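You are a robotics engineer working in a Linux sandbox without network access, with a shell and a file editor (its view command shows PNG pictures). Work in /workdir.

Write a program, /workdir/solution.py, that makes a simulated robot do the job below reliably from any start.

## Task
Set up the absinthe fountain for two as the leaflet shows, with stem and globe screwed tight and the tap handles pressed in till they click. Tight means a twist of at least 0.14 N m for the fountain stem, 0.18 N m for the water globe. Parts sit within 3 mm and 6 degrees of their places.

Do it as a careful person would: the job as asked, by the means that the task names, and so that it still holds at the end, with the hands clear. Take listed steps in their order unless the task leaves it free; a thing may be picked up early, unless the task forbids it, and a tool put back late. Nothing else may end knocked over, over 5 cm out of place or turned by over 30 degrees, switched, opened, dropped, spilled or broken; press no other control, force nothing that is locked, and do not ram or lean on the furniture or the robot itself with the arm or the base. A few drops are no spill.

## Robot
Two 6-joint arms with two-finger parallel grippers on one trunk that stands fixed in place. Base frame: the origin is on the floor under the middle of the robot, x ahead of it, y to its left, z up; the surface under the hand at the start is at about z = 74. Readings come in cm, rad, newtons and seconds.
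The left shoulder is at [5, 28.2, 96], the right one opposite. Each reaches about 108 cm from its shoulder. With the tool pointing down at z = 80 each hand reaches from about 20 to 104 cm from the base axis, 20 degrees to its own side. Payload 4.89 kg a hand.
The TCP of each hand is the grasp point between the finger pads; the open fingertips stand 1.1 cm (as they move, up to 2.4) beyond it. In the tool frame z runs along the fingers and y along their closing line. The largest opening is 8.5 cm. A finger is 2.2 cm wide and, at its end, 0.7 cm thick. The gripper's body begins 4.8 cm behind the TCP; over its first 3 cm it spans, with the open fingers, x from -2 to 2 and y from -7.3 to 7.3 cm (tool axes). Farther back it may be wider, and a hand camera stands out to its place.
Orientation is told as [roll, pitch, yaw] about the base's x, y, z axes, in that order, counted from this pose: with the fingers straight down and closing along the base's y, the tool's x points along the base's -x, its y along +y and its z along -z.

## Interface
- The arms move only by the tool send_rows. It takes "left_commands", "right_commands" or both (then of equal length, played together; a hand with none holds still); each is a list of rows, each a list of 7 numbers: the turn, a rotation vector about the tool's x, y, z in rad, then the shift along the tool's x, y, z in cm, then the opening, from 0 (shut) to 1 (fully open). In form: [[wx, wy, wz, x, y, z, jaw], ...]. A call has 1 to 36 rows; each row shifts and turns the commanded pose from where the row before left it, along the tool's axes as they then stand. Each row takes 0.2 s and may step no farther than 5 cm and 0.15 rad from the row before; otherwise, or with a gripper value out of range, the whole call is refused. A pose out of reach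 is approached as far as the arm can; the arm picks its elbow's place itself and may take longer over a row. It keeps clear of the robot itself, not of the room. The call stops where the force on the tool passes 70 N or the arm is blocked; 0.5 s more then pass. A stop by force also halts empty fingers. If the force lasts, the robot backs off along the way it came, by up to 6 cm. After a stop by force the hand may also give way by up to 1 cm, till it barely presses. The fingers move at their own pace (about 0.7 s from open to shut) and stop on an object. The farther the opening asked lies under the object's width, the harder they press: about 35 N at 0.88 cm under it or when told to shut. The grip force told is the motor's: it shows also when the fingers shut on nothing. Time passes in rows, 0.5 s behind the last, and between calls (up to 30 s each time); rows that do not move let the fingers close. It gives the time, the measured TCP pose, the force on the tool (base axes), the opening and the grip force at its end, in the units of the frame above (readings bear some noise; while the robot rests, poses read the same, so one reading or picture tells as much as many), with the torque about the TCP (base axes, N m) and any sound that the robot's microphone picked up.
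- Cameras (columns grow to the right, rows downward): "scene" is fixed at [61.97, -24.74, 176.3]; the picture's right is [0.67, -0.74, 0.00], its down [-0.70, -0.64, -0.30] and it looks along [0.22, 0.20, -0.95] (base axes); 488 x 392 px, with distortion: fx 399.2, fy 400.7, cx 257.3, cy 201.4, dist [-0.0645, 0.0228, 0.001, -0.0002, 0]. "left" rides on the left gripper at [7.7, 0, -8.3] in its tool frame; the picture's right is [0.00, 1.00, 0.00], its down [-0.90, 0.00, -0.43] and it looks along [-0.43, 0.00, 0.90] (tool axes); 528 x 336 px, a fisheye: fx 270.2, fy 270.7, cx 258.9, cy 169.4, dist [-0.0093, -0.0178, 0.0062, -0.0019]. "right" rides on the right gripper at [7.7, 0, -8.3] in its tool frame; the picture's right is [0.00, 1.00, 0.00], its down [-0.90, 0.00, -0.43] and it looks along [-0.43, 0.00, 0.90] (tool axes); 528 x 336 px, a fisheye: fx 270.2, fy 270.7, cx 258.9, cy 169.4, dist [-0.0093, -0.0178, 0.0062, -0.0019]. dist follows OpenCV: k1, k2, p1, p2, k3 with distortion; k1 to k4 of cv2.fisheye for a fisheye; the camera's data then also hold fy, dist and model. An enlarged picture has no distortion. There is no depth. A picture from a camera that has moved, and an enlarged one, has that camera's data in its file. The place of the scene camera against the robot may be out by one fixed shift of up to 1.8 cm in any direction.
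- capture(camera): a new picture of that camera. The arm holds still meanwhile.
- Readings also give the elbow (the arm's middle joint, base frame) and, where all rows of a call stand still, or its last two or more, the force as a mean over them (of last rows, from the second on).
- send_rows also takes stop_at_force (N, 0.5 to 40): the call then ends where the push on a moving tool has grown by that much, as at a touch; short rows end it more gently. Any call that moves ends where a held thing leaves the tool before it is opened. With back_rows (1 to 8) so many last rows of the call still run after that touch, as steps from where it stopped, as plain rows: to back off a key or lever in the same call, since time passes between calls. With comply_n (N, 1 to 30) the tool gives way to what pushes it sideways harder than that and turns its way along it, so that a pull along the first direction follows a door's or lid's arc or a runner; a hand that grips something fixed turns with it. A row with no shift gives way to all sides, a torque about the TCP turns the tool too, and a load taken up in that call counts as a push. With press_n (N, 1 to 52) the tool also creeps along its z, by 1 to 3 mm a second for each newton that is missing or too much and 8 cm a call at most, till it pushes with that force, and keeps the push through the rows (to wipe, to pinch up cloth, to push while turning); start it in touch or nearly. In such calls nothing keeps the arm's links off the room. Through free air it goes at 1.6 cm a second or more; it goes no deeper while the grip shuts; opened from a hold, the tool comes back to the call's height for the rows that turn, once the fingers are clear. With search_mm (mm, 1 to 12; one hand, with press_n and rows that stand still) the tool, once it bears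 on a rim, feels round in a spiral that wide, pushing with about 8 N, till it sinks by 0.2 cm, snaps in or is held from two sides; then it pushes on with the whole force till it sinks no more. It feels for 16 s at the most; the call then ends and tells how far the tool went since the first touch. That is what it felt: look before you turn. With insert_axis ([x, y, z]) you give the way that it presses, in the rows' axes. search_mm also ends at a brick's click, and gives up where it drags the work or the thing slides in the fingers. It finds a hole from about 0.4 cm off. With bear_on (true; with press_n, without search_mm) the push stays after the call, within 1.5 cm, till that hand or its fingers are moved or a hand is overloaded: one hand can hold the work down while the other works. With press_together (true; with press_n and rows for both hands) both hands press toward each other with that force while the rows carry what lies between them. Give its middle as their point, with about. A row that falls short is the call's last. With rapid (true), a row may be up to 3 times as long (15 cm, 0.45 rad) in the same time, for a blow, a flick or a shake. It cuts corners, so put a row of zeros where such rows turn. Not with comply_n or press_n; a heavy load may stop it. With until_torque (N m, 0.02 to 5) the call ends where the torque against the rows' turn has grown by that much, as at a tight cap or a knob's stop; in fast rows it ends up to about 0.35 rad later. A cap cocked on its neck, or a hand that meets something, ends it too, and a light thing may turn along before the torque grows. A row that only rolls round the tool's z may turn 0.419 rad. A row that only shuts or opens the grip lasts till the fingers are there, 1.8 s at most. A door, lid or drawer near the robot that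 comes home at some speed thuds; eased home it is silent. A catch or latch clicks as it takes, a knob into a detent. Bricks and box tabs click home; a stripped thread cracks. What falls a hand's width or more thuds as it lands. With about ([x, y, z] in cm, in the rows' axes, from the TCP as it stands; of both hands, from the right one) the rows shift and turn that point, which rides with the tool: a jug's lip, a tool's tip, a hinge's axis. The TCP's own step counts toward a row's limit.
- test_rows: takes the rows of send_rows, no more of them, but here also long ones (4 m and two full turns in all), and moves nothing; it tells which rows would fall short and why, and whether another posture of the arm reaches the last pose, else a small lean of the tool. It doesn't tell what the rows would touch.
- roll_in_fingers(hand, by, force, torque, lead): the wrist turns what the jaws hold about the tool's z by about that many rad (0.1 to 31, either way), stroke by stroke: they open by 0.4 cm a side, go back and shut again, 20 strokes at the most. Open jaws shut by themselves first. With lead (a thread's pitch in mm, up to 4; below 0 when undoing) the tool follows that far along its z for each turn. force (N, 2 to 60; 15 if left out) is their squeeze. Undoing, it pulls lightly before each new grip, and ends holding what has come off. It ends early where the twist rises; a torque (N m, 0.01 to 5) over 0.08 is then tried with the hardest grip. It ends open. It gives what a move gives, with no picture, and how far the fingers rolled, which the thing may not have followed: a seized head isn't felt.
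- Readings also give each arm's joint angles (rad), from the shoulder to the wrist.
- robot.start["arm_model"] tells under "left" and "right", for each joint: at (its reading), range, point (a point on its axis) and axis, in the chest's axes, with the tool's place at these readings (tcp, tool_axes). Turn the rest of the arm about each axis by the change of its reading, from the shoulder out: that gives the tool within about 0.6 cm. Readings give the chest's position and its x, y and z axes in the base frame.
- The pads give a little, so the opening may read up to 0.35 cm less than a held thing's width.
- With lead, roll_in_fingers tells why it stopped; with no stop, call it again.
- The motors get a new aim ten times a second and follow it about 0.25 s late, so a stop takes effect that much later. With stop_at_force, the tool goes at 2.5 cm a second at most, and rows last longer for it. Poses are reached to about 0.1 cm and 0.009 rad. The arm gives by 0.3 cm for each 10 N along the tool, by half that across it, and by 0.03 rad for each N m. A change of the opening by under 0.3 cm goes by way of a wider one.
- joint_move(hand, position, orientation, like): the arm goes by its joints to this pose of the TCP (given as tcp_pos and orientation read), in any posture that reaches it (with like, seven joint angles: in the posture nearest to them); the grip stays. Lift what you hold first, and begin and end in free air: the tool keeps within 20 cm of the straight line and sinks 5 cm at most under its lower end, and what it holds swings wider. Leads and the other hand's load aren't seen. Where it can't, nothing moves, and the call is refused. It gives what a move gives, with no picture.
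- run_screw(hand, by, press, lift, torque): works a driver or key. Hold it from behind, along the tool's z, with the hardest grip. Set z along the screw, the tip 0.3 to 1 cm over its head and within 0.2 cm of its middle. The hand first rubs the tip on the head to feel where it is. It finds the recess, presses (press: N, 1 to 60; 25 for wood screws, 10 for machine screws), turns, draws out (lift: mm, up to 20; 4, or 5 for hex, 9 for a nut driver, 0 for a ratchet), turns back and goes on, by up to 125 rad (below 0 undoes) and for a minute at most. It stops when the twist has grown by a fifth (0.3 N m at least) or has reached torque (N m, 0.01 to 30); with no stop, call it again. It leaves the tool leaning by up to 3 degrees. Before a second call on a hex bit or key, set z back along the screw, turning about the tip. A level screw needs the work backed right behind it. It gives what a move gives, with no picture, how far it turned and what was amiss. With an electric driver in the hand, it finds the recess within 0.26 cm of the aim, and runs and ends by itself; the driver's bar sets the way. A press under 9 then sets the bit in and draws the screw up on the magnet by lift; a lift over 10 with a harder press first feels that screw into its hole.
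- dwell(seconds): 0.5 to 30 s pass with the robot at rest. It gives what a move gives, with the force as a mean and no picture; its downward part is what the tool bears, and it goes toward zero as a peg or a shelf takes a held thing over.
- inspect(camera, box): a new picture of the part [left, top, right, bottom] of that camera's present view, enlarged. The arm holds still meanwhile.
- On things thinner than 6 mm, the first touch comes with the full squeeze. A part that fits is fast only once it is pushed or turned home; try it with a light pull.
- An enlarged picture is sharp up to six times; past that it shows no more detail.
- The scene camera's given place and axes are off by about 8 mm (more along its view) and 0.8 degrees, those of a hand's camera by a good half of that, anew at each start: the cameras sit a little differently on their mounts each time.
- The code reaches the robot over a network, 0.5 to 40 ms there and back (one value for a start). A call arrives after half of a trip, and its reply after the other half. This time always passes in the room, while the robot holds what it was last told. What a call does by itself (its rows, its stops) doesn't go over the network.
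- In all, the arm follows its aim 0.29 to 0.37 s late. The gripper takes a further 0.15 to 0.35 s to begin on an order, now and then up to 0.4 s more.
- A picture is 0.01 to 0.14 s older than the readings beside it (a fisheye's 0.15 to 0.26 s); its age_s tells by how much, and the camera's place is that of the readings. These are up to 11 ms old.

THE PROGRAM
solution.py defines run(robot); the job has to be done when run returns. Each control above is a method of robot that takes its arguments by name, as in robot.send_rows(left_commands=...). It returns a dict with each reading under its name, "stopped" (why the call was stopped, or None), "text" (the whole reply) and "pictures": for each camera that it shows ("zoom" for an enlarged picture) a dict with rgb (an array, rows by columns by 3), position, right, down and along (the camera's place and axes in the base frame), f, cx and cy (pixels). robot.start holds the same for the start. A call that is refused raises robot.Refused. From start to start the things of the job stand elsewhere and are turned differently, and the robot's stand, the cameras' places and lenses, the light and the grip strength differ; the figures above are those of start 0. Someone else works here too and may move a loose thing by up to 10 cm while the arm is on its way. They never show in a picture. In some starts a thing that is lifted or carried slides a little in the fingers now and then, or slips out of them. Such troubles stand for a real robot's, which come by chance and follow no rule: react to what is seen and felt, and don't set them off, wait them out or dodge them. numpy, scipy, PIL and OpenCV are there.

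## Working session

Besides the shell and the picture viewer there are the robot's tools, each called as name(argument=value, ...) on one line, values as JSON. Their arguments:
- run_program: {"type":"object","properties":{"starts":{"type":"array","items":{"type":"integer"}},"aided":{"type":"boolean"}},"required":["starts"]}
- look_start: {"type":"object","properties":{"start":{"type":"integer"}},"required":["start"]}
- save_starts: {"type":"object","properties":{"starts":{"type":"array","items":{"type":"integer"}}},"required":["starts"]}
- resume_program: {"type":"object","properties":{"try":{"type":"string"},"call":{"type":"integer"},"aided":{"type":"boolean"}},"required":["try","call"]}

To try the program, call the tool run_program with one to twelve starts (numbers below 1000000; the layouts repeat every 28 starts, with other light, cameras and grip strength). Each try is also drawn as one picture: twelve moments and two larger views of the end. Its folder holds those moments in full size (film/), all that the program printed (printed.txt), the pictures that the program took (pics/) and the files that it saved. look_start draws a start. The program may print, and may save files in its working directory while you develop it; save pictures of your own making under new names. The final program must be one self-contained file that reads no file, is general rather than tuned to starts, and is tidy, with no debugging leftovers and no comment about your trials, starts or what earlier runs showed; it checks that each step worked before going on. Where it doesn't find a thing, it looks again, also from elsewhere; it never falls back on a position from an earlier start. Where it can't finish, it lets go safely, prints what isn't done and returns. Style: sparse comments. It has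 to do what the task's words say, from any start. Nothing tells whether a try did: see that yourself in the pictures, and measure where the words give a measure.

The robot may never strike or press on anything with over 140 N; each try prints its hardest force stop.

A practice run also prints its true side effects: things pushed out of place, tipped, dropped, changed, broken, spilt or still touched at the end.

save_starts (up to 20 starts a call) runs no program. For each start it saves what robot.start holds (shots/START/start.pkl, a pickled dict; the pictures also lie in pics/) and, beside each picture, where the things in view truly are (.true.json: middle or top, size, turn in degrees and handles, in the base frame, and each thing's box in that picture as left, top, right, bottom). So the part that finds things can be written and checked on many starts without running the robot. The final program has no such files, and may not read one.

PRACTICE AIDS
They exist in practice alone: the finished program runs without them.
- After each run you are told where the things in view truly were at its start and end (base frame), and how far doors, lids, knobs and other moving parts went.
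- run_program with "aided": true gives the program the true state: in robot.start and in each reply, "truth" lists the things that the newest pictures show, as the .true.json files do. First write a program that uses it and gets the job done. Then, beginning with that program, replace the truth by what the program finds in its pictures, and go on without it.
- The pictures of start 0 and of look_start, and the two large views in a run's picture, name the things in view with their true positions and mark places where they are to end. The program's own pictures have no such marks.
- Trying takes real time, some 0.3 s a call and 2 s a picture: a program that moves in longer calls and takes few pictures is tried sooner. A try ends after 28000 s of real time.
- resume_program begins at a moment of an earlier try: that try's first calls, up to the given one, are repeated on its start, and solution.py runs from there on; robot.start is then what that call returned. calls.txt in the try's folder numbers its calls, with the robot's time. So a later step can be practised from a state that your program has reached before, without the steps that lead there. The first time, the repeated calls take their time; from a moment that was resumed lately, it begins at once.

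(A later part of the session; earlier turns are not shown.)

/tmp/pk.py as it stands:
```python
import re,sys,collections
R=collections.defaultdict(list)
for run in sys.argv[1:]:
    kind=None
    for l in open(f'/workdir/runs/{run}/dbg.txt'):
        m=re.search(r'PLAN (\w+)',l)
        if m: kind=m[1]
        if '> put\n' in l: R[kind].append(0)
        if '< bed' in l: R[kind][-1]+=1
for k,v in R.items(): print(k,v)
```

run_program(starts=[1,2,6,11,19,8], aided=true)

```text
start 1: the program ran to its end; ended at 1440 s after 656 calls; force stops 0; side effects: none; picture: runs/017_start1/film.png
truly, at the start (base frame, cm): fountain base middle [88.3, 12.5, 76.6], turned 99.0 degrees; tap crossbar middle [65.2, 14.4, 75.1], turned -87.0 degrees; ice basket middle [64.9, -2.2, 75.9], turned -90.0 degrees; fountain lid middle [73.4, -1.0, 76.0], turned 35.0 degrees; absinthe glass middle [90.2, -12.8, 79.3], turned 120.0 degrees; slotted spoon middle [63.1, -17.2, 75.3], turned -90.0 degrees; sugar cube middle [76.4, -18.2, 74.8], turned 125.0 degrees; absinthe glass middle [89.2, -29.4, 79.3], turned 39.0 degrees; slotted spoon middle [69.9, -17.2, 75.3], turned -90.0 degrees; sugar cube middle [61.5, -27.8, 74.8], turned 34.0 degrees; fountain stem middle [77.0, 37.3, 84.3], turned -4.0 degrees; tap handle middle [72.9, 18.1, 75.9], turned -105.0 degrees; tap handle middle [71.9, 27.9, 75.9], turned 84.0 degrees; water globe middle [88.0, 46.3, 80.7], turned 8.0 degrees; spoon rest middle [66.5, -17.5, 74.6], turned -90.0 degrees; drying block middle [63.8, 36.0, 75.0], turned -90.0 degrees
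truly, at the end (base frame, cm): fountain base middle [88.3, 12.4, 76.6], turned 99.0 degrees; tap crossbar middle [88.3, 12.4, 94.1], turned 99.0 degrees; ice basket middle [88.2, 12.4, 107.7], turned -126.0 degrees; fountain lid middle [88.2, 12.4, 110.9], turned -10.0 degrees; absinthe glass middle [89.8, 2.9, 81.1], turned 163.0 degrees; slotted spoon middle [89.5, 22.3, 86.5], turned 9.0 degrees; sugar cube middle [89.8, 2.9, 87.4], turned 99.0 degrees; absinthe glass middle [86.8, 21.9, 81.1], turned 53.0 degrees; slotted spoon middle [92.4, 3.3, 86.5], turned 9.0 degrees; sugar cube middle [86.9, 21.9, 87.4], turned 10.0 degrees; fountain stem middle [88.3, 12.4, 87.2], turned 29.0 degrees; tap handle middle [89.4, 6.1, 95.5], turned 100.0 degrees; tap handle middle [87.3, 18.7, 95.5], turned -82.0 degrees; water globe middle [88.3, 12.4, 102.0], turned 26.0 degrees
The fountain is set up.

start 2: the program ran to its end; ended at 1373 s after 619 calls; force stops 0; side effects: none; picture: runs/017_start2/film.png
truly, at the start (base frame, cm): fountain base middle [88.0, 8.0, 76.6], turned -90.0 degrees; tap crossbar middle [73.1, 14.7, 75.1], turned 130.0 degrees; ice basket middle [66.1, 0.9, 75.9], turned 168.0 degrees; fountain lid middle [100.5, 1.9, 76.0], turned -171.0 degrees; absinthe glass middle [87.6, -22.7, 79.3], turned 102.0 degrees; slotted spoon middle [71.5, -17.7, 75.3], turned -120.0 degrees; sugar cube middle [81.7, -9.4, 74.8], turned 11.0 degrees; absinthe glass middle [99.4, -12.1, 79.3], turned 122.0 degrees; slotted spoon middle [77.4, -21.0, 75.3], turned -120.0 degrees; sugar cube middle [92.7, -30.2, 74.8], turned 90.0 degrees; fountain stem middle [85.6, 33.5, 84.3], turned -1.0 degrees; tap handle middle [68.9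, 27.0, 75.9], turned -73.0 degrees; tap handle middle [77.5, 33.6, 75.9], turned -1.0 degrees; water globe middle [106.3, 30.4, 80.7], turned -68.0 degrees; drying block middle [68.8, 36.0, 75.0], turned -90.0 degrees; spoon rest middle [74.3, -19.6, 74.6], turned -120.0 degrees
truly, at the end (base frame, cm): fountain base middle [87.9, 8.0, 76.6], turned -90.0 degrees; tap crossbar middle [87.8, 8.0, 94.1], turned -90.0 degrees; ice basket middle [87.9, 8.0, 107.7], turned 134.0 degrees; fountain lid middle [88.0, 8.0, 110.9], turned 173.0 degrees; absinthe glass middle [87.9, 17.7, 81.1], turned 95.0 degrees; slotted spoon middle [85.2, 17.7, 86.5], turned 180.0 degrees; sugar cube middle [87.8, -1.7, 87.4], turned 90.0 degrees; absinthe glass middle [87.8, -1.7, 81.1], turned 147.0 degrees; slotted spoon middle [85.1, -1.7, 86.5], turned 179.0 degrees; sugar cube middle [87.9, 17.7, 87.4], turned -1.0 degrees; fountain stem middle [87.9, 8.0, 87.2], turned -14.0 degrees; tap handle middle [87.9, 1.6, 95.5], turned 90.0 degrees; tap handle middle [87.8, 14.4, 95.5], turned -90.0 degrees; water globe middle [87.9, 8.0, 102.0], turned -42.0 degrees
At the bar: the bar is no longer where it was seen
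The fountain is set up.

start 6: the program ran to its end; ended at 2645 s after 1069 calls; force stops 0; side effects: none; picture: runs/017_start6/film.png
truly, at the start (base frame, cm): fountain base middle [95.1, 4.4, 76.6], turned 76.0 degrees; tap crossbar middle [69.8, 9.5, 75.1], turned -87.0 degrees; ice basket middle [86.9, -18.9, 75.9], turned -167.0 degrees; fountain lid middle [78.5, 10.8, 76.0], turned -27.0 degrees; absinthe glass middle [93.7, -33.9, 79.3], turned -155.0 degrees; slotted spoon middle [69.1, -25.4, 75.3], turned -98.0 degrees; sugar cube middle [84.3, -33.3, 74.8], turned -166.0 degrees; absinthe glass middle [73.2, -10.2, 79.3], turned -172.0 degrees; slotted spoon middle [75.9, -26.3, 75.3], turned -98.0 degrees; sugar cube middle [71.7, -38.0, 74.8], turned -62.0 degrees; fountain stem middle [80.2, 33.8, 84.3], turned -2.0 degrees; tap handle middle [63.9, 17.3, 75.9], turned -51.0 degrees; tap handle middle [65.6, 43.4, 75.9], turned 131.0 degrees; water globe middle [93.0, 41.7, 80.7], turned 178.0 degrees; drying block middle [68.8, 31.0, 75.0], turned -90.0 degrees; spoon rest middle [72.5, -26.1, 74.6], turned -98.0 degrees
truly, at the end (base frame, cm): fountain base middle [95.2, 4.4, 76.6], turned 76.0 degrees; tap crossbar middle [95.2, 4.4, 94.1], turned -103.0 degrees; ice basket middle [95.2, 4.4, 107.7], turned -143.0 degrees; fountain lid middle [95.2, 4.4, 110.9], turned -83.0 degrees; absinthe glass middle [92.9, -5.0, 81.1], turned -145.0 degrees; slotted spoon middle [95.4, -5.7, 86.5], turned -14.0 degrees; sugar cube middle [70.9, 3.0, 74.8], turned 48.0 degrees; absinthe glass middle [97.6, 13.8, 81.1], turned 125.0 degrees; slotted spoon middle [100.2, 13.2, 86.5], turned -14.0 degrees; sugar cube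 middle [71.7, -38.0, 74.8], turned -62.0 degrees; fountain stem middle [95.2, 4.4, 87.2], turned -127.0 degrees; tap handle middle [96.6, 10.7, 95.5], turned -104.0 degrees; tap handle middle [93.7, -1.8, 95.5], turned 74.0 degrees; water globe middle [95.2, 4.4, 102.0], turned -178.0 degrees
At the stem: the stem has been shifted
At the stem: the stem was not between the fingers as planned
At the stem: the stem is no longer at its place
At the stem: the sugar was not between the fingers as planned
At the sugar: the sugar slipped out of the fingers
time cap; undone ['sugar', 'sugar']
The fountain is set up.

start 11: the program ran to its end; ended at 1283 s after 586 calls; force stops 0; side effects: none; picture: runs/017_start11/film.png
truly, at the start (base frame, cm): fountain base middle [78.5, 10.6, 76.6], turned -135.0 degrees; tap crossbar middle [82.7, -2.6, 75.1], turned -128.0 degrees; ice basket middle [46.4, -11.3, 75.9], turned 75.0 degrees; fountain lid middle [56.0, -5.0, 76.0], turned 120.0 degrees; absinthe glass middle [57.8, 14.9, 79.3], turned -27.0 degrees; slotted spoon middle [46.8, 7.5, 75.3], turned -138.0 degrees; sugar cube middle [65.9, -1.9, 74.8], turned -117.0 degrees; absinthe glass middle [60.4, -14.5, 79.3], turned -76.0 degrees; slotted spoon middle [51.4, 2.4, 75.3], turned -138.0 degrees; sugar cube middle [55.9, -25.9, 74.8], turned -115.0 degrees; fountain stem middle [98.2, 34.3, 84.3], turned -57.0 degrees; tap handle middle [83.2, 35.9, 75.9], turned -52.0 degrees; tap handle middle [82.9, 30.3, 75.9], turned 61.0 degrees; water globe middle [106.3, 19.8, 81.9], turned -142.0 degrees; drying block middle [84.7, 44.0, 75.0], turned -135.0 degrees; spoon rest middle [48.9, 4.8, 74.6], turned -138.0 degrees
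truly, at the end (base frame, cm): fountain base middle [78.3, 10.7, 76.6], turned -136.0 degrees; tap crossbar middle [78.3, 10.8, 94.1], turned -136.0 degrees; ice basket middle [78.3, 10.8, 107.7], turned -32.0 degrees; fountain lid middle [78.3, 10.8, 110.9], turned 14.0 degrees; absinthe glass middle [85.2, 17.4, 81.1], turned -146.0 degrees; slotted spoon middle [69.5, 5.9, 86.5], turned 134.0 degrees; sugar cube middle [85.4, 17.5, 87.4], turned 135.0 degrees; absinthe glass middle [71.3, 4.0, 81.1], turned -86.0 degrees; slotted spoon middle [83.5, 19.4, 86.5], turned 134.0 degrees; sugar cube middle [71.3, 4.0, 87.4], turned 45.0 degrees; fountain stem middle [78.3, 10.7, 87.2], turned -56.0 degrees; tap handle middle [73.6, 6.4, 95.5], turned 43.0 degrees; tap handle middle [82.9, 15.2, 95.5], turned 43.0 degrees; water globe middle [78.3, 10.7, 102.0], turned -113.0 degrees
The fountain is set up.

start 19: the program ran to its end; ended at 1523 s after 711 calls; force stops 0; side effects: none; picture: runs/017_start19/film.png
truly, at the start (base frame, cm): fountain base middle [81.9, -0.1, 76.6], turned -86.0 degrees; tap crossbar middle [63.2, 4.9, 75.1], turned 76.0 degrees; ice basket middle [68.2, -13.1, 75.9], turned 134.0 degrees; fountain lid middle [95.9, -13.6, 76.0], turned 35.0 degrees; absinthe glass middle [82.3, -26.7, 79.3], turned -120.0 degrees; slotted spoon middle [64.1, -27.5, 75.3], turned -81.0 degrees; sugar cube middle [92.4, 5.5, 74.8], turned 6.0 degrees; absinthe glass middle [94.7, -29.0, 79.3], turned -121.0 degrees; slotted spoon middle [70.8, -26.5, 75.3], turned -81.0 degrees; sugar cube middle [81.0, -19.4, 74.8], turned -145.0 degrees; fountain stem middle [75.8, 24.5, 84.3], turned 29.0 degrees; tap handle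 middle [62.4, 33.5, 75.9], turned -1.0 degrees; tap handle middle [71.7, 15.5, 75.9], turned 172.0 degrees; water globe middle [85.8, 33.5, 81.9], turned 88.0 degrees; spoon rest middle [67.5, -27.3, 74.6], turned -81.0 degrees; drying block middle [63.8, 26.0, 75.0], turned -90.0 degrees
truly, at the end (base frame, cm): fountain base middle [81.9, -0.2, 76.6], turned -86.0 degrees; tap crossbar middle [81.8, -0.1, 94.1], turned -81.0 degrees; ice basket middle [81.9, -0.3, 107.7], turned 77.0 degrees; fountain lid middle [81.9, -0.3, 110.9], turned 22.0 degrees; absinthe glass middle [82.6, -9.9, 81.1], turned -61.0 degrees; slotted spoon middle [78.6, 9.4, 86.5], turned -176.0 degrees; sugar cube middle [81.1, 9.5, 87.4], turned 5.0 degrees; absinthe glass middle [81.3, 9.5, 81.1], turned 177.0 degrees; slotted spoon middle [80.0, -10.0, 86.5], turned -176.0 degrees; sugar cube middle [82.5, -9.8, 87.4], turned 93.0 degrees; fountain stem middle [81.9, -0.2, 87.2], turned 52.0 degrees; tap handle middle [80.8, 6.2, 95.5], turned -80.0 degrees; tap handle middle [82.8, -6.5, 95.5], turned -79.0 degrees; water globe middle [81.9, -0.2, 102.0], turned 111.0 degrees; back bar lamp switch rocker middle [67.0, 58.5, 119.3], turned to 7.0 degrees (shut -7.0, open 7.0)
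truly, parts that move: back bar lamp switch rocker turns from -7 (shut) to 7 (open) degrees: 7 at the start, 7 to 7 on the way, 7 at the end
At the glass: the glass is no longer where it was seen
The fountain is set up.

start 8: the program ran to its end; ended at 1769 s after 806 calls; force stops 0; side effects: none; picture: runs/017_start8/film.png
truly, at the start (base frame, cm): fountain base middle [70.9, -10.1, 76.6], turned -179.0 degrees; tap crossbar middle [82.4, 3.0, 75.1], turned 13.0 degrees; ice basket middle [67.4, 13.0, 75.9], turned -78.0 degrees; fountain lid middle [67.2, 2.2, 76.0], turned -101.0 degrees; absinthe glass middle [34.7, 2.4, 79.3], turned -172.0 degrees; slotted spoon middle [47.0, 8.4, 75.3], turned -174.0 degrees; sugar cube middle [41.1, -11.0, 74.8], turned -42.0 degrees; absinthe glass middle [50.8, -16.3, 79.3], turned -74.0 degrees; slotted spoon middle [47.7, 1.6, 75.3], turned -174.0 degrees; sugar cube middle [58.4, 7.0, 74.8], turned 64.0 degrees; fountain stem middle [97.9, -11.5, 84.3], turned -63.0 degrees; tap handle middle [85.1, 13.5, 75.9], turned 23.0 degrees; tap handle middle [94.3, 12.3, 75.9], turned 58.0 degrees; water globe middle [106.4, -7.7, 80.7], turned 35.0 degrees; leaflet middle [59.6, -36.7, 87.3], turned 178.0 degrees; spoon rest middle [47.1, 5.0, 74.6], turned -174.0 degrees
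truly, at the end (base frame, cm): fountain base middle [70.9, -10.1, 76.6], turned -179.0 degrees; tap crossbar middle [70.9, -10.1, 94.1], turned -3.0 degrees; ice basket middle [67.4, 13.0, 75.9], turned -78.0 degrees; fountain lid middle [67.2, 2.2, 76.0], turned -101.0 degrees; absinthe glass middle [61.2, -10.2, 81.1], turned 66.0 degrees; slotted spoon middle [61.1, -7.6, 86.5], turned 91.0 degrees; sugar cube middle [61.2, -10.2, 87.4], turned 1.0 degrees; absinthe glass middle [80.6, -9.9, 81.1], turned 136.0 degrees; slotted spoon middle [80.5, -7.2, 86.5], turned 91.0 degrees; sugar cube middle [80.6, -9.9, 87.4], turned 2.0 degrees; fountain stem middle [70.9, -10.1, 87.2], turned -26.0 degrees; tap handle middle [77.3, -10.5, 95.5], turned -4.0 degrees; tap handle middle [64.6, -9.8, 95.5], turned 3.0 degrees; water globe middle [106.4, -7.7, 80.7], turned 35.0 degrees
At the globe: the globe cannot be taken to its place as it was seen
At the globe: the globe cannot be taken to its place as it was seen
At the globe: the globe cannot be taken to its place as it was seen
At the globe: the globe cannot be taken to its place as it was seen
At the globe: the globe cannot be taken to its place as it was seen
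dropped ['globe', 'basket', 'lid']
The fountain is set up.
```

```bash
cd /workdir; cat /tmp/show.sh; export OMP_NUM_THREADS=1; timeout 300 python3 tools/score.py 017_start1 017_start2 017_start6 017_start11 017_start19 017_start8; timeout 100 python3 /tmp/pk.py 017_start1 017_start2 017_start6 017_start11 017_start19 017_start8; grep -v '  \. ' runs/017_start6/dbg.txt | grep -v '] fit' | head -150
```

```text
#!/bin/bash
# show.sh RUN_startN from to [f]
D=/workdir/runs/$1/dbg.txt
(if [ -z "$4" ]; then grep -v "\] fit " $D; else cat $D; fi) | awk -v a=$2 -v b=$3 '{n=substr($1,2)+0; if(n>=a&&n<=b) print}' | sed 's/stopped in row/S/; s/ (\(left\|right\) hand)://; s/the force on the tool changed by as much as was asked.*heard/.. heard/; s/the force on the tool changed.*//; s/the commanded pose.*heard/.. heard/; s/the commanded pose.*//; s/{.stop_at_force.: \([0-9.]*\)}/f\1/; s/{.until_torque.: \([0-9.]*\)}/t\1/; s/, / /g; s/  */ /g' | cut -c1-${W:-170}
017_start1                             017_start2                             017_start6                             017_start11                         
stem    0.00  0.00  0.00 |0.00    0 0   stem    0.00  0.00  0.00 |0.00    0 0   stem    0.00  0.00  0.00 |0.00    0 0   stem    0.00  0.00  0.00 |0.00    0 0
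crossb  0.00  0.00  0.00 |0.00    0 0   crossb -0.00 -0.10  0.00 |0.10    0 0   crossb  0.00  0.00  0.00 |0.00    1 0   crossb -0.07 -0.07  0.00 |0.10    0 0
handle  0.01 -0.10  0.00 |0.10    1 0   handle  0.00 -0.10  0.00 |0.10    0 0   handle  0.02 -0.04  0.00 |0.05   -2 0   handle -0.03 -0.04  0.00 |0.05   -1 0
handle -0.02  0.00  0.00 |0.02   -1 0   handle  0.00 -0.00  0.00 |0.00    0 0   handle  0.05  0.17  0.00 |0.17    0 0   handle -0.03 -0.17  0.00 |0.17   -1 0
globe   0.00  0.00  0.00 |0.00    0 0   globe   0.00  0.00  0.00 |0.00    0 0   globe   0.00  0.00  0.00 |0.00    0 0   globe   0.00  0.00  0.00 |0.00    0 0
basket  0.02  0.10  0.00 |0.10    0 0   basket  0.00  0.00  0.00 |0.00    0 0   basket  0.00  0.00  0.00 |0.00    0 0   basket -0.07 -0.07  0.00 |0.10    0 0
lid     0.02  0.10  0.00 |0.10    0 0   lid     0.00  0.10  0.00 |0.10    0 0   lid     0.00  0.00  0.00 |0.00    0 0   lid    -0.07 -0.07  0.00 |0.10    0 0
glass   0.08  0.00  0.00 |0.08    0 0   glass   0.00  0.00  0.00 |0.00    0 0   glass   0.02 -0.04  0.00 |0.05    0 0   glass   0.08 -0.03  0.00 |0.09    0 0
glass  -0.08 -0.00  0.00 |0.08    0 0   glass   0.00 -0.10  0.00 |0.10    0 0   glass   0.00 -0.05  0.00 |0.05    0 0   glass  -0.01 -0.04  0.00 |0.04    0 0
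spoon   0.07  0.02  0.00 |0.07    0 0   spoon   0.00 -0.05  0.00 |0.05    0 0   spoon  -0.05  0.01  0.00 |0.05    0 0   spoon  -0.08  0.00  0.00 |0.08    0 0
spoon  -0.11 -0.08  0.00 |0.14    0 0   spoon   0.00 -0.15  0.00 |0.15   -1 0   spoon   0.05 -0.07  0.00 |0.09    0 0   spoon  -0.04 -0.01  0.00 |0.04    0 0
cube    0.08  0.00  0.00 |0.08    0 0   cube    0.00  0.00  0.00 |0.00   -1 0   cube   -37.13 12.54 -12.60 |41.16!  42 0   cube   -0.13  0.04  0.00 |0.14    1 0
cube   -0.10 -0.10  0.00 |0.14    1 0   cube    0.00 -0.10  0.00 |0.10    0 0   cube    2.97 23.26 -10.00 |25.50! -31 0   cube   -0.01 -0.04  0.00 |0.04    1 0
017_start19                            017_start8                          
stem    0.00  0.00  0.00 |0.00    0 0   stem    0.00  0.00  0.00 |0.00    0 0
crossb -0.11 -0.09  0.00 |0.14    5 0   crossb  0.00  0.00  0.00 |0.00   -4 0
handle -0.06 -0.65  0.00 |0.65!   6 0   handle  0.01  0.51  0.00 |0.51!  -5 0
handle -0.05  0.46  0.00 |0.46!   7 0   handle -0.11 -0.41  0.00 |0.42!   2 0
globe   0.00  0.00  0.00 |0.00    0 0   globe  -35.54 -1.78 -21.30 |41.47!   0 0
basket  0.10 -0.01  0.00 |0.10    0 0   basket  3.10 -23.16 -31.80 |39.46!   0 0
lid     0.10 -0.01  0.00 |0.10    0 0   lid     3.48 -12.36 -34.90 |37.19!   0 0
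glass  -0.02  0.08  0.00 |0.08    0 0   glass  -0.00 -0.03  0.00 |0.03    0 0
glass   0.03  0.02  0.00 |0.03    0 0   glass   0.00 -0.07  0.00 |0.07    0 0
spoon  -0.11  0.03  0.00 |0.11    0 0   spoon   0.05 -0.08  0.00 |0.10    0 0
spoon  -0.06  0.07  0.00 |0.09    0 0   spoon   0.05 -0.02  0.00 |0.06    0 0
cube   -0.03 -0.12  0.00 |0.13    1 0   cube   -0.00 -0.03  0.00 |0.03    1 0
cube   -0.08 -0.07  0.00 |0.11   -1 0   cube    0.00 -0.07  0.00 |0.07    0 0
stem [1, 1, 1, 1, 1, 1, 1]
bar [2, 3, 1, 1, 1, 2]
handle [1, 1, 1, 1, 1, 1, 1, 1, 1, 1, 1, 1]
globe [1, 1, 1, 1, 1]
basket [1, 1, 1, 1, 1]
lid [1, 1, 1, 1, 1]
glass [1, 2, 2, 1, 1, 1, 1, 1, 1, 3, 1, 1]
spoon [2, 3, 1, 1, 1, 1, 1, 1, 1, 3, 1, 1, 1]
sugar [3, 1, 2, 1, 1, 1, 2, 1, 1, 1]
[0 0s] > survey
[33 53s]    found leaflet [118.9, -7.0, 87.3] 
[33 53s]    found base [95.1, 4.4, 76.6] err [0.01, -0.01, 0.03] yaw -0 tilt 0.1/0
[33 53s]    found board [86.7, 33.7, 75.1] err [0.02, 0.09, 0.04] yaw -90 tilt 0.0/0
[33 53s]    found drying block [68.7, 31.0, 75.0] err [-0.09, 0.03, 0.04] yaw 0 tilt 0.0/0
[33 53s]    found basket [87.0, -18.9, 76.0] err [0.06, -0.02, 0.08] yaw 0 tilt 0.0/0
[33 53s]    found lid [78.5, 10.8, 76.0] err [-0.04, 0.02, 0.05] yaw 0 tilt 0.0/0
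[33 53s]    found stem [80.0, 33.9, 83.2] err [-0.18, 0.1, -1.14] yaw 0 tilt 0.1/0
[33 53s]    found glass [73.1, -10.2, 79.3] err [-0.08, 0.02, 0.02] yaw 0 tilt 0.0/0
[33 53s]    found glass [93.8, -34.1, 79.3] err [0.12, -0.17, -0.0] yaw 0 tilt 0.0/0
[33 53s]    found spoon [69.1, -25.5, 75.2] err [0.03, -0.11, -0.08] yaw 1 tilt 0.1/0
[33 53s]    found spoon [75.9, -26.4, 75.2] err [-0.02, -0.13, -0.08] yaw 1 tilt 0.1/0
[33 53s]    found spoon rest [72.4, -26.2, 74.6] 
[33 53s]    found bar [69.7, 9.5, 75.1] err [-0.12, -0.03, 0.03] yaw -0 tilt 0.0/0
[33 53s]    found globe [93.1, 42.0, 80.8] err [0.11, 0.26, 0.07] yaw 0 tilt 0.0/0
[33 53s]    found sugar [71.7, -38.0, 74.8] err [0.01, -0.05, 0.01] yaw -2 tilt 0.0/0
[33 53s]    found sugar [84.4, -33.3, 74.8] err [0.07, -0.05, -0.01] yaw 2 tilt 0.0/0
[33 53s]    found handle [63.9, 17.4, 75.9] err [-0.05, 0.11, 0.02] yaw -4 tilt 0.0/0
[33 53s]    found handle [65.5, 43.7, 75.9] err [-0.11, 0.27, -0.0] yaw 7 tilt 0.0/0
[33 53s]    missing []
[35 53s] > check_base
[37 53s] PLAN sugar right pitch 22  hold 0 False at [84.4, -33.3, 74.8] wall 259 cpu 73
[44 112s] > set_down
[45 118s] > watch
[46 123s] < watch True
[46 123s] > measure_load
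[50 129s] > let_go
[57 146s] > check_base
[59 146s] PLAN stem left pitch 54  hold 0 True at [80.0, 33.9, 83.2] wall 318 cpu 75
[61 152s] TROUBLE stem the stem has been shifted
[65 158s] > check_base
[67 158s] PLAN stem left pitch 54  hold 0 True at [81.6, 34.3, 83.2] wall 335 cpu 77
[75 176s] > put
[76 182s] > watch
[77 188s] < watch True
[77 188s] > measure_load
[83 195s] > measure_load
[88 201s] > bed
[91 208s] < bed 0.144
[92 215s] > screw
[92 215s] > free_arc
[92 215s] < free_arc 2.094
[96 230s] > let_go
[98 236s] TROUBLE stem the stem was not between the fingers as planned
[98 236s] > doubt
[98 236s] < DOUBT stem [95.1, 4.4, 87.4] err [1.08, 0.79, -2.37] yaw 0 tilt 0.8/1
[102 242s] > check_base
[104 242s] > look_again
[105 248s] > watch
[106 253s] < watch True
[106 253s] > check
[108 253s] < CHECK stem seen False done False miss [0.0, 0.0, 0.32] [0.0, 0.0, 0.0]
[111 269s] > watch
[112 274s] < watch True
[112 274s] > check
[114 274s] < CHECK stem seen False done False miss [0.0, 0.0, 0.32] [0.0, -0.0, -0.0]
[116 285s] TROUBLE stem the stem is no longer at its place
[116 285s] > doubt
[116 285s] < DOUBT stem [95.0, 4.4, 87.4] err [9.44, -11.13, 11.51] yaw 0 tilt 0.2/98
[118 285s] > check_base
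[120 285s] > search
[135 324s] < FOUND stem [85.7, 15.4, 76.0] err [0.07, -0.05, 0.08] yaw 0 tilt 97.7/98
[135 324s] PLAN sugar right pitch 22  hold 0 False at [79.9, -2.8, 74.9] wall 528 cpu 106
[142 358s] > set_down
[143 364s] > watch
[144 369s] < watch True
[144 369s] > measure_load
[152 381s] > let_go
[159 399s] > check_base
[161 399s] PLAN stem right pitch 63 flip hold rough2.4 False at [85.7, 15.4, 76.0] wall 600 cpu 109
[167 418s] > set_down
[168 426s] > watch
[169 432s] < watch True
[169 432s] > measure_load
[172 438s] > best_turn
[173 440s] > watch
[174 444s] < watch True
[174 444s] > measure_load
[181 454s] > let_go
[186 472s] > doubt
[186 472s] < DOUBT stem [79.9, 0.1, 83.3] err [-0.14, -0.02, -2.45] yaw 0 tilt 0.6/1
[188 472s] > check_base
[190 472s] > search
[205 514s] < FOUND stem [79.8, 0.0, 83.2] err [-0.09, -0.07, 0.06] yaw 0 tilt 0.1/0
[205 514s] PLAN sugar right pitch 30  hold 0 False at [97.8, -17.8, 74.9] wall 739 cpu 131
[210 543s] > let_go
[212 548s] TROUBLE stem the sugar was not between the fingers as planned
[212 548s] > doubt
[212 548s] < DOUBT sugar [97.7, -17.9, 74.9] err [-0.08, -0.06, 0.13] yaw -0 tilt 0.4/0
[216 555s] > check_base
[218 555s] > search
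[233 601s] < FOUND sugar [91.0, -15.2, 74.8] err [-0.01, -0.03, 0.05] yaw 1 tilt 0.0/0
[233 601s] PLAN sugar right pitch 12  hold 0 False at [91.0, -15.2, 74.8] wall 830 cpu 147
[239 629s] > set_down
[240 637s] > watch
[241 641s] < watch True
[241 641s] > measure_load
[246 648s] > let_go
[253 667s] > check_base
[255 667s] PLAN stem left pitch 30  hold 0 True at [79.8, 0.0, 83.2] wall 894 cpu 152
[261 685s] > put
[262 689s] > watch
[263 694s] < watch True
[263 694s] > measure_load
[270 702s] > measure_load
[274 705s] > bed
[277 710s] < bed 0.623
[278 716s] > screw
[278 716s] > free_arc
[278 716s] < free_arc 1.571
[346 921s] > tighten
[352 927s] < twists [0.0, 0.24, 0.18, 0.24, 0.22, 0.25, 0.29]
[356 935s] > tighten
[369 947s] < twists [0.0, 0.24, 0.18, 0.24, 0.22, 0.25, 0.29, 0.23, 0.26, 0.23, 0.15, 0.11, 0.13, 0.07, 0.11, 0.14, 0.21, 0.26, 0.22, 0.3]
[369 947s] < screw 1.0
[369 947s] > let_go
[375 959s] > check_base
[377 959s] > look_again
[378 964s] > watch
[379 970s] < watch True
[379 970s] > check
[381 970s] < CHECK stem seen True done True miss [0.0, 0.0, 0.0] [-0.0, 0.0, 0.0]
[385 980s] > check_base
[387 980s] PLAN bar right pitch 38  hold 0 True at [69.7, 9.5, 75.1] wall 1224 cpu 157
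[393 996s] > put
[394 1000s] > watch
[395 1005s] < watch True
[395 1005s] > measure_load
[401 1012s] > measure_load
[404 1015s] > bed
[409 1029s] < bed 0.132
[409 1029s] > let_go
[411 1034s] > check
[413 1034s] < CHECK bar seen True done True miss [0.0, 0.0, 0.0] [0.0, 0.0, -0.4]
[418 1045s] > check_base
[420 1045s] PLAN handle left pitch 38  hold 1 True at [63.9, 17.4, 75.9] wall 1302 cpu 162
[427 1061s] > put
[428 1066s] > watch
[429 1071s] < watch True
[429 1071s] > measure_load
[432 1074s] > measure_load
[436 1078s] > bed
[437 1084s] < bed -0.112
[437 1084s] > press
[440 1089s] > let_go
[441 1093s] > check
[443 1093s] < CHECK handle seen True done True miss [0.0, 0.0, 0.0] [-0.0, -0.0, -0.1]
[448 1105s] > check_base
[450 1105s] > look_again
[451 1110s] > watch
```

```bash
cd /workdir && cat src/k_job.py
```

```text
# ---------------------------------------------------------------- the job

FASTENED = ("stem", "handle", "globe")
LAID_ON = ("basket", "lid", "spoon", "sugar")
# The globe drags the bar clockwise as it gets tight, so the bar is set ahead by this much.
BAR_LEAD = rad(0.3)


class Place:
    """Where the leaflet puts a part: the place that it rests on, and its pose on that.
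    leniency: from 0 to 3, how much of the tolerance may be used up; error: how far a loose part was seen from the
    drawn place; allowance: how far off it is aimed, after misses."""

    def __init__(self, kind, on, x, y, z, yaw=0.0):
        self.kind, self.on, self.local = kind, on, pose((x, y, z), rot_z(yaw))
        self.thing, self.fast, self.done, self.leniency = None, False, False, 0
        self.error, self.allowance = 0 * UP, 0 * UP

    def empty(self):
        if self.thing is not None:
            self.thing.placed = False
        self.thing, self.fast, self.done = None, False, False

    def drawn(self):
        return self.thing.T if self.on is None else self.on.drawn() @ self.local

    def goal(self):
        """Where a support is off, the part goes halfway between its place on that and the drawn one."""
        support = self.on.thing
        carried = aligned(support.T, self.on.drawn(), support.shape) @ self.local
        return carried if self.kind == "handle" else pose(carried[:3, 3] - self.on.error / 2, self.drawn()[:3, :3])

    def miss(self):
        """How far the part is from its place: the shift of its middle, and the turn."""
        shape, goal = self.thing.shape, self.goal()
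        T = aligned(self.thing.T, goal, shape)
        return apply(T, shape.middle) - apply(goal, shape.middle), rotvec(T[:3, :3] @ goal[:3, :3].T)

    def entered(self):
        shift = self.miss()[0]
        return self.kind in (*FASTENED, "bar") and norm(shift[:2]) < 0.6 and shift[2] < ENTERED[self.kind]

    def met(self):
        shift, turn = self.miss()
        if self.kind in ENTRY:
            near = norm(shift * vec(0.4, 0.4, 0.8)) < 0.2 + 0.03 * self.leniency
        else:
            near = norm(shift * vec(1, 1, 0.6)) < 0.13 + 0.05 * self.leniency
        tilt = 4 + 0.5 * self.leniency
        yaw = {"bar": (1.2, 1.7, 2.3, 5.2)[self.leniency], "handle": 5.5}.get(self.kind, tilt)
        return near and abs(turn[2]) < rad(yaw) and norm(turn[:2]) < rad(tilt)


def leaflet_places(base):
    root = Place("base", None, 0, 0, 0)
    root.thing = base
    ends = sorted((1, -1), key=lambda end: -apply(base.T, (end, 0, 0))[0])
    stem = Place("stem", root, 0, 0, HUB_Z)
    bar = Place("bar", stem, 0, 0, STEM_Z, BAR_LEAD)
    handles = [Place("handle", bar, end * SOCKET_X, 0, BAR_Z - PIN) for end in ends]
    globe = Place("globe", bar, 0, 0, BAR_Z)
    basket = Place("basket", globe, 0, 0, GLOBE_Z - BASKET_DEPTH)
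    lid = Place("lid", basket, 0, 0, BASKET_Z - LID_PLUG)
    glasses = [Place("glass", root, end * COASTER_X, 0, COASTER_Z) for end in ends]
    spoons = [Place("spoon", glass, 0, -SPOON_OFFSET, GLASS_Z, -math.pi / 2) for glass in glasses]
    sugars = [Place("sugar", spoon, -SPOON_OFFSET, 0, SPOON_Z) for spoon in spoons]
    return [stem, bar, *handles, globe, basket, lid, *glasses, *spoons, *sugars]


def loose_parts(world, place):
    parts = [t for t in world.all(place.kind) if not t.placed]
    return sorted(parts, key=lambda t: norm(t.middle() - place.drawn()[:3, 3]))


def first_plan(world, things, goal, whim=0.0, margins=MARGINS):
    """A plan for one of the things; with less room to spare where there is no other."""
    return any_of(plan_move(world.but(margin=margin), thing, goal, whim) for margin in margins for thing in things)


def trapped_parts(world, places):
    """The loose parts that the growing fountain will shut in, each with the world as it will then be."""
    ahead, trapped = world.copy(), {}
    for n, place in enumerate(p for p in places if p.thing is None):
        plan = first_plan(ahead, loose_parts(ahead, place), place.drawn(), margins=MARGINS[:1]) if n else None
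        thing = loose_parts(ahead, place)[0] if plan is None else plan.thing
        if n and plan is None:
            trapped[world.things[ahead.things.index(thing)]] = ahead.copy()
        thing.T, thing.placed = place.drawn(), True
    return trapped


class Job:
    def __init__(self, robot):
        self.world = World()
        self.rig = Rig(robot, self.world)
        self.places, self.trapped, self.reviews = [], None, 0

    def undone(self):
        return [place for place in self.places if not place.done]

    def loose(self):
        return [t for t in self.world.things if t.kind in RESTS and t.kind not in FURNITURE and not t.placed]

    def stack_on(self, place):
        """The places whose parts lie loose on this one, from the bottom up."""
        above = [p for p in self.places if p.on is place and p.thing is not None and p.kind in LAID_ON]
        return above and above + self.stack_on(above[0])

    def free_hands(self):
        """A part that is on its place stays there; any other is put aside."""
        for arm in self.world.arms.values():
            if arm.load is not None:
                (let_go if arm.load.placed else put_aside)(self.rig, arm.plan)
        go_home(self.rig)

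    def doubt(self, thing):
        """A part on the fountain is to be looked at again; a loose one is searched for, as is what lay on it."""
        places = [place for place in self.places if place.thing is thing]
        for place in places:
            place.done = False
        if not thing.placed and thing.kind != "base":
            stack = [above for place in places for above in self.stack_on(place)]
            for gone in [thing] + [above.thing for above in stack]:
                self.world.things.remove(gone)
                self.world.missing.append((gone.kind, gone.middle()))
            for place in places + stack:
                place.empty()

    def check(self, place):
        """Measures a part on its place against what it rests on; returns whether it shows there."""
        world, thing, support = self.world, place.thing, place.on.thing
        views = close_ups(self.rig, thing, support)
        measure_support(world, views, support)
        if thing.kind in TWIST:
            thing.T = shifted(place.goal(), np.clip(offset(thing, place.goal())[2], 0, 0.6) * UP)
        freedom = vec(0.3, 0.3, 0.3, 0.03, 0.03, 0.15) if thing.kind in ENTRY else vec(0.3, 0.3, 0.05, 0.01, 0.01, 0.15)
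        share = measure(world, views, thing, freedom, widest=0.25)
        place.done = share > FAINT and place.met() and (place.fast or thing.kind not in FASTENED)
        if share > FAINT and thing.kind not in ENTRY:
            place.error = place.miss()[0] * [1, 1, 0] + place.on.error / 2
        if place.done and thing.kind in ENTRY:
            thing.T = turned(place.goal(), place.miss()[1] * UP * (thing.shape.turns > 0), place.goal()[:3, 3])
            for above in self.places:
                if above.on is place and above.done:
                    above.thing.T = above.goal()
        return share > FAINT

    def look_again(self, place):
        rig, thing, skip = self.rig, place.thing, [place.thing, place.on.thing]
        hands = sorted(HANDS, key=lambda hand: norm(arm_foot(hand) - thing.middle()))
        for (first, second), dip in ((hands, 0.6), (hands[::-1], 0.3)):
            vantage(rig, self.world, first, thing.middle(), (26, 34, 44), dip, skip=skip)
            watch(rig, second, thing.middle(), skip, DIPS.get(thing.kind, 0.35))
            shows = self.check(place)
            go_home(rig)
            if shows:
                return
        place.done = thing.placed = place.fast
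        if not place.fast:
            raise Lost(thing, "is no longer at its place")

    def review(self):
        """With the hands clear, sees from afar whether the parts are still right; if not, they get a closer look."""
        self.free_hands()
        self.reviews += 1
        for place in self.places:
            poses, error = [thing.T for thing in self.world.things], place.error
            with contextlib.suppress(Lost):
                place.done, place.leniency = False, 3
                self.check(place)
            place.error = error
            for thing, T in zip(self.world.things, poses):
                thing.T = T

    def fasten(self, plan, place, least_arc):
        rig, thing = self.rig, plan.thing
        place.thing, thing.placed = thing, True
        if thing.kind in TWIST:
            rig.reach(other(plan.hand), home(other(plan.hand)), self.world)
            place.fast = screw(rig, plan, place.goal(), least_arc)
        elif thing.kind == "handle":
            press(rig, plan)
            place.fast = rig.latched
        let_go(rig, plan)
        if thing.kind not in TWIST:
            thing.T = aligned(place.goal(), thing.T, thing.shape)
            self.check(place)
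        if thing.kind in (*LAID_ON, "globe"):
            place.on.leniency = 3
        if thing.kind == "globe" or (thing.kind in ("handle", "spoon", "sugar") and not place.on.met()):
            place.on.done = False

    def mend(self, place, whim):
        """Grips a part that sits on its place once more, turns it right and fastens it."""
        rig, thing = self.rig, place.thing
        plan = any_of(plan_again(self.world.but(margin=margin), thing, whim) for margin in MARGINS)
        if plan is None:
            raise Trouble(f"no hand can get at the {thing.kind}")
        rig.latched, place.fast = place.fast, False
        take(rig, plan)
        if thing.shape.turns:
            turn = -place.miss()[1] * UP
            rig.line(plan.hand, turned(rig.arms[plan.hand].aim, turn, thing.middle()), 0.3, until_torque=0.12)
            watch(rig, other(plan.hand), thing.middle(), [place.on.thing])
        self.fasten(plan, place, 0.0)

    def install(self, place, whim):
        rig, things = self.rig, [place.thing] if place.thing else loose_parts(self.world, place)
        rough = (plan_rough(self.world.but(margin=margin), thing, whim) for margin in MARGINS for thing in things)
        plan = first_plan(self.world, things, place.goal(), whim) or any_of(rough)
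        if plan is None:
            raise Lost(things[0], "cannot be taken to its place as it was seen")
        take(rig, plan)
        thing = plan.thing
        place.empty()
        rig.latched = False
        lift(rig, plan)
        if not plan.final:
            set_down(rig, plan, plan.goal)
            go_home(rig)
            if plan.hold.rough:
                self.doubt(thing)
            return
        try:
            put(rig, plan, place)
        except Lost as lost:
            if lost.thing is thing and norm(offset(thing, place.goal())[:2]) < 1:
                place.thing, thing.placed, thing.T = thing, True, aligned(place.goal(), thing.T, thing.shape)
                place.fast = rig.latched
            raise
        self.fasten(plan, place, rad(80))

    def move_aside(self, thing, later, whim):
        """Stands a part on a spot where a hand will get at it in the later world; returns whether it could."""
        for margin in MARGINS:
            world = self.world.but(margin=margin)
            plan = plan_aside(world, thing, Stances(world, thing, thing.T, lift_of(thing)), 0, whim, later)
            if plan is not None:
                take(self.rig, plan)
                for place in self.places:
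                    if place.thing is thing:
                        place.empty()
                lift(self.rig, plan)
                set_down(self.rig, plan, plan.goal)
                return True
        return False

    def rescue(self, whim):
        """Moves a part out from behind the fountain while a hand still gets there; returns whether it did."""
        if self.trapped is None:
            self.trapped = trapped_parts(self.world, self.places)
        for thing, later in list(self.trapped.items()):
            if not thing.placed and self.move_aside(thing, later, whim):
                del self.trapped[thing]
                return True
        return False

    def correct(self, place, whim):
        """Puts right a part that is on its place, but not as it should be."""
        stack = self.stack_on(place)
        if place.entered():
            self.mend(place, whim)
        elif not stack:
            if norm(place.miss()[0]) < 0.4:
                place.allowance = place.allowance - 0.4 * place.miss()[0] * [1, 1, 0]
            self.install(place, whim)
        elif not self.move_aside(stack[-1].thing, self.world, whim):
            raise Trouble(f"the {stack[-1].kind} cannot be taken off")

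    def take_stock(self):
        rig, world = self.rig, self.world
        wide = [rig.capture(hand) for hand in HANDS]
        check_base(rig, wide)
        for thing in self.loose():
            if is_gone(thing, wide):
                self.doubt(thing)
        while world.missing:
            found = search(rig, *world.missing[-1])
            world.missing.pop()
            for thing in self.loose():
                if overlap(found, [thing]) > 0.4:
                    self.doubt(thing)
            world.things.append(found)
            self.trapped = None

    def advance(self, whim):
        """Does what comes next, going by the state that things are in."""
        self.free_hands()
        self.take_stock()
        place = self.undone()[0]
        if place.thing is not None:
            self.look_again(place)
            if not place.done:
                place.leniency = min(place.leniency + 1, 3)
                self.correct(place, whim)
        elif not self.rescue(whim):
            self.install(place, whim)
        if not self.undone() and not self.reviews:
            self.review()


def run(robot):
    job, goes, troubles = Job(robot), collections.Counter(), collections.Counter()
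    faults = Trouble, robot.Refused, ValueError, IndexError, cv2.error
    try:
        survey(job.rig)
    except faults as fault:
        print(f"Nothing is done: {fault}")
        return
    job.places = leaflet_places(job.world.one("base"))
    while job.undone() and goes[job.undone()[0]] < 14:
        place = job.undone()[0]
        goes[place] += 1
        try:
            job.advance(0.4 * troubles[place])
        except faults as fault:
            print(f"At the {place.kind}: {fault}")
            troubles[place] += 1
            if isinstance(fault, Missing):
                break
            if isinstance(fault, Lost):
                job.doubt(fault.thing)
    try:
        job.free_hands()
    except faults as fault:
        print(f"The hands are not clear: {fault}")
    left = ", ".join(place.kind for place in job.undone())
    print(f"Not done: {left}" if left else "The fountain is set up.")
```

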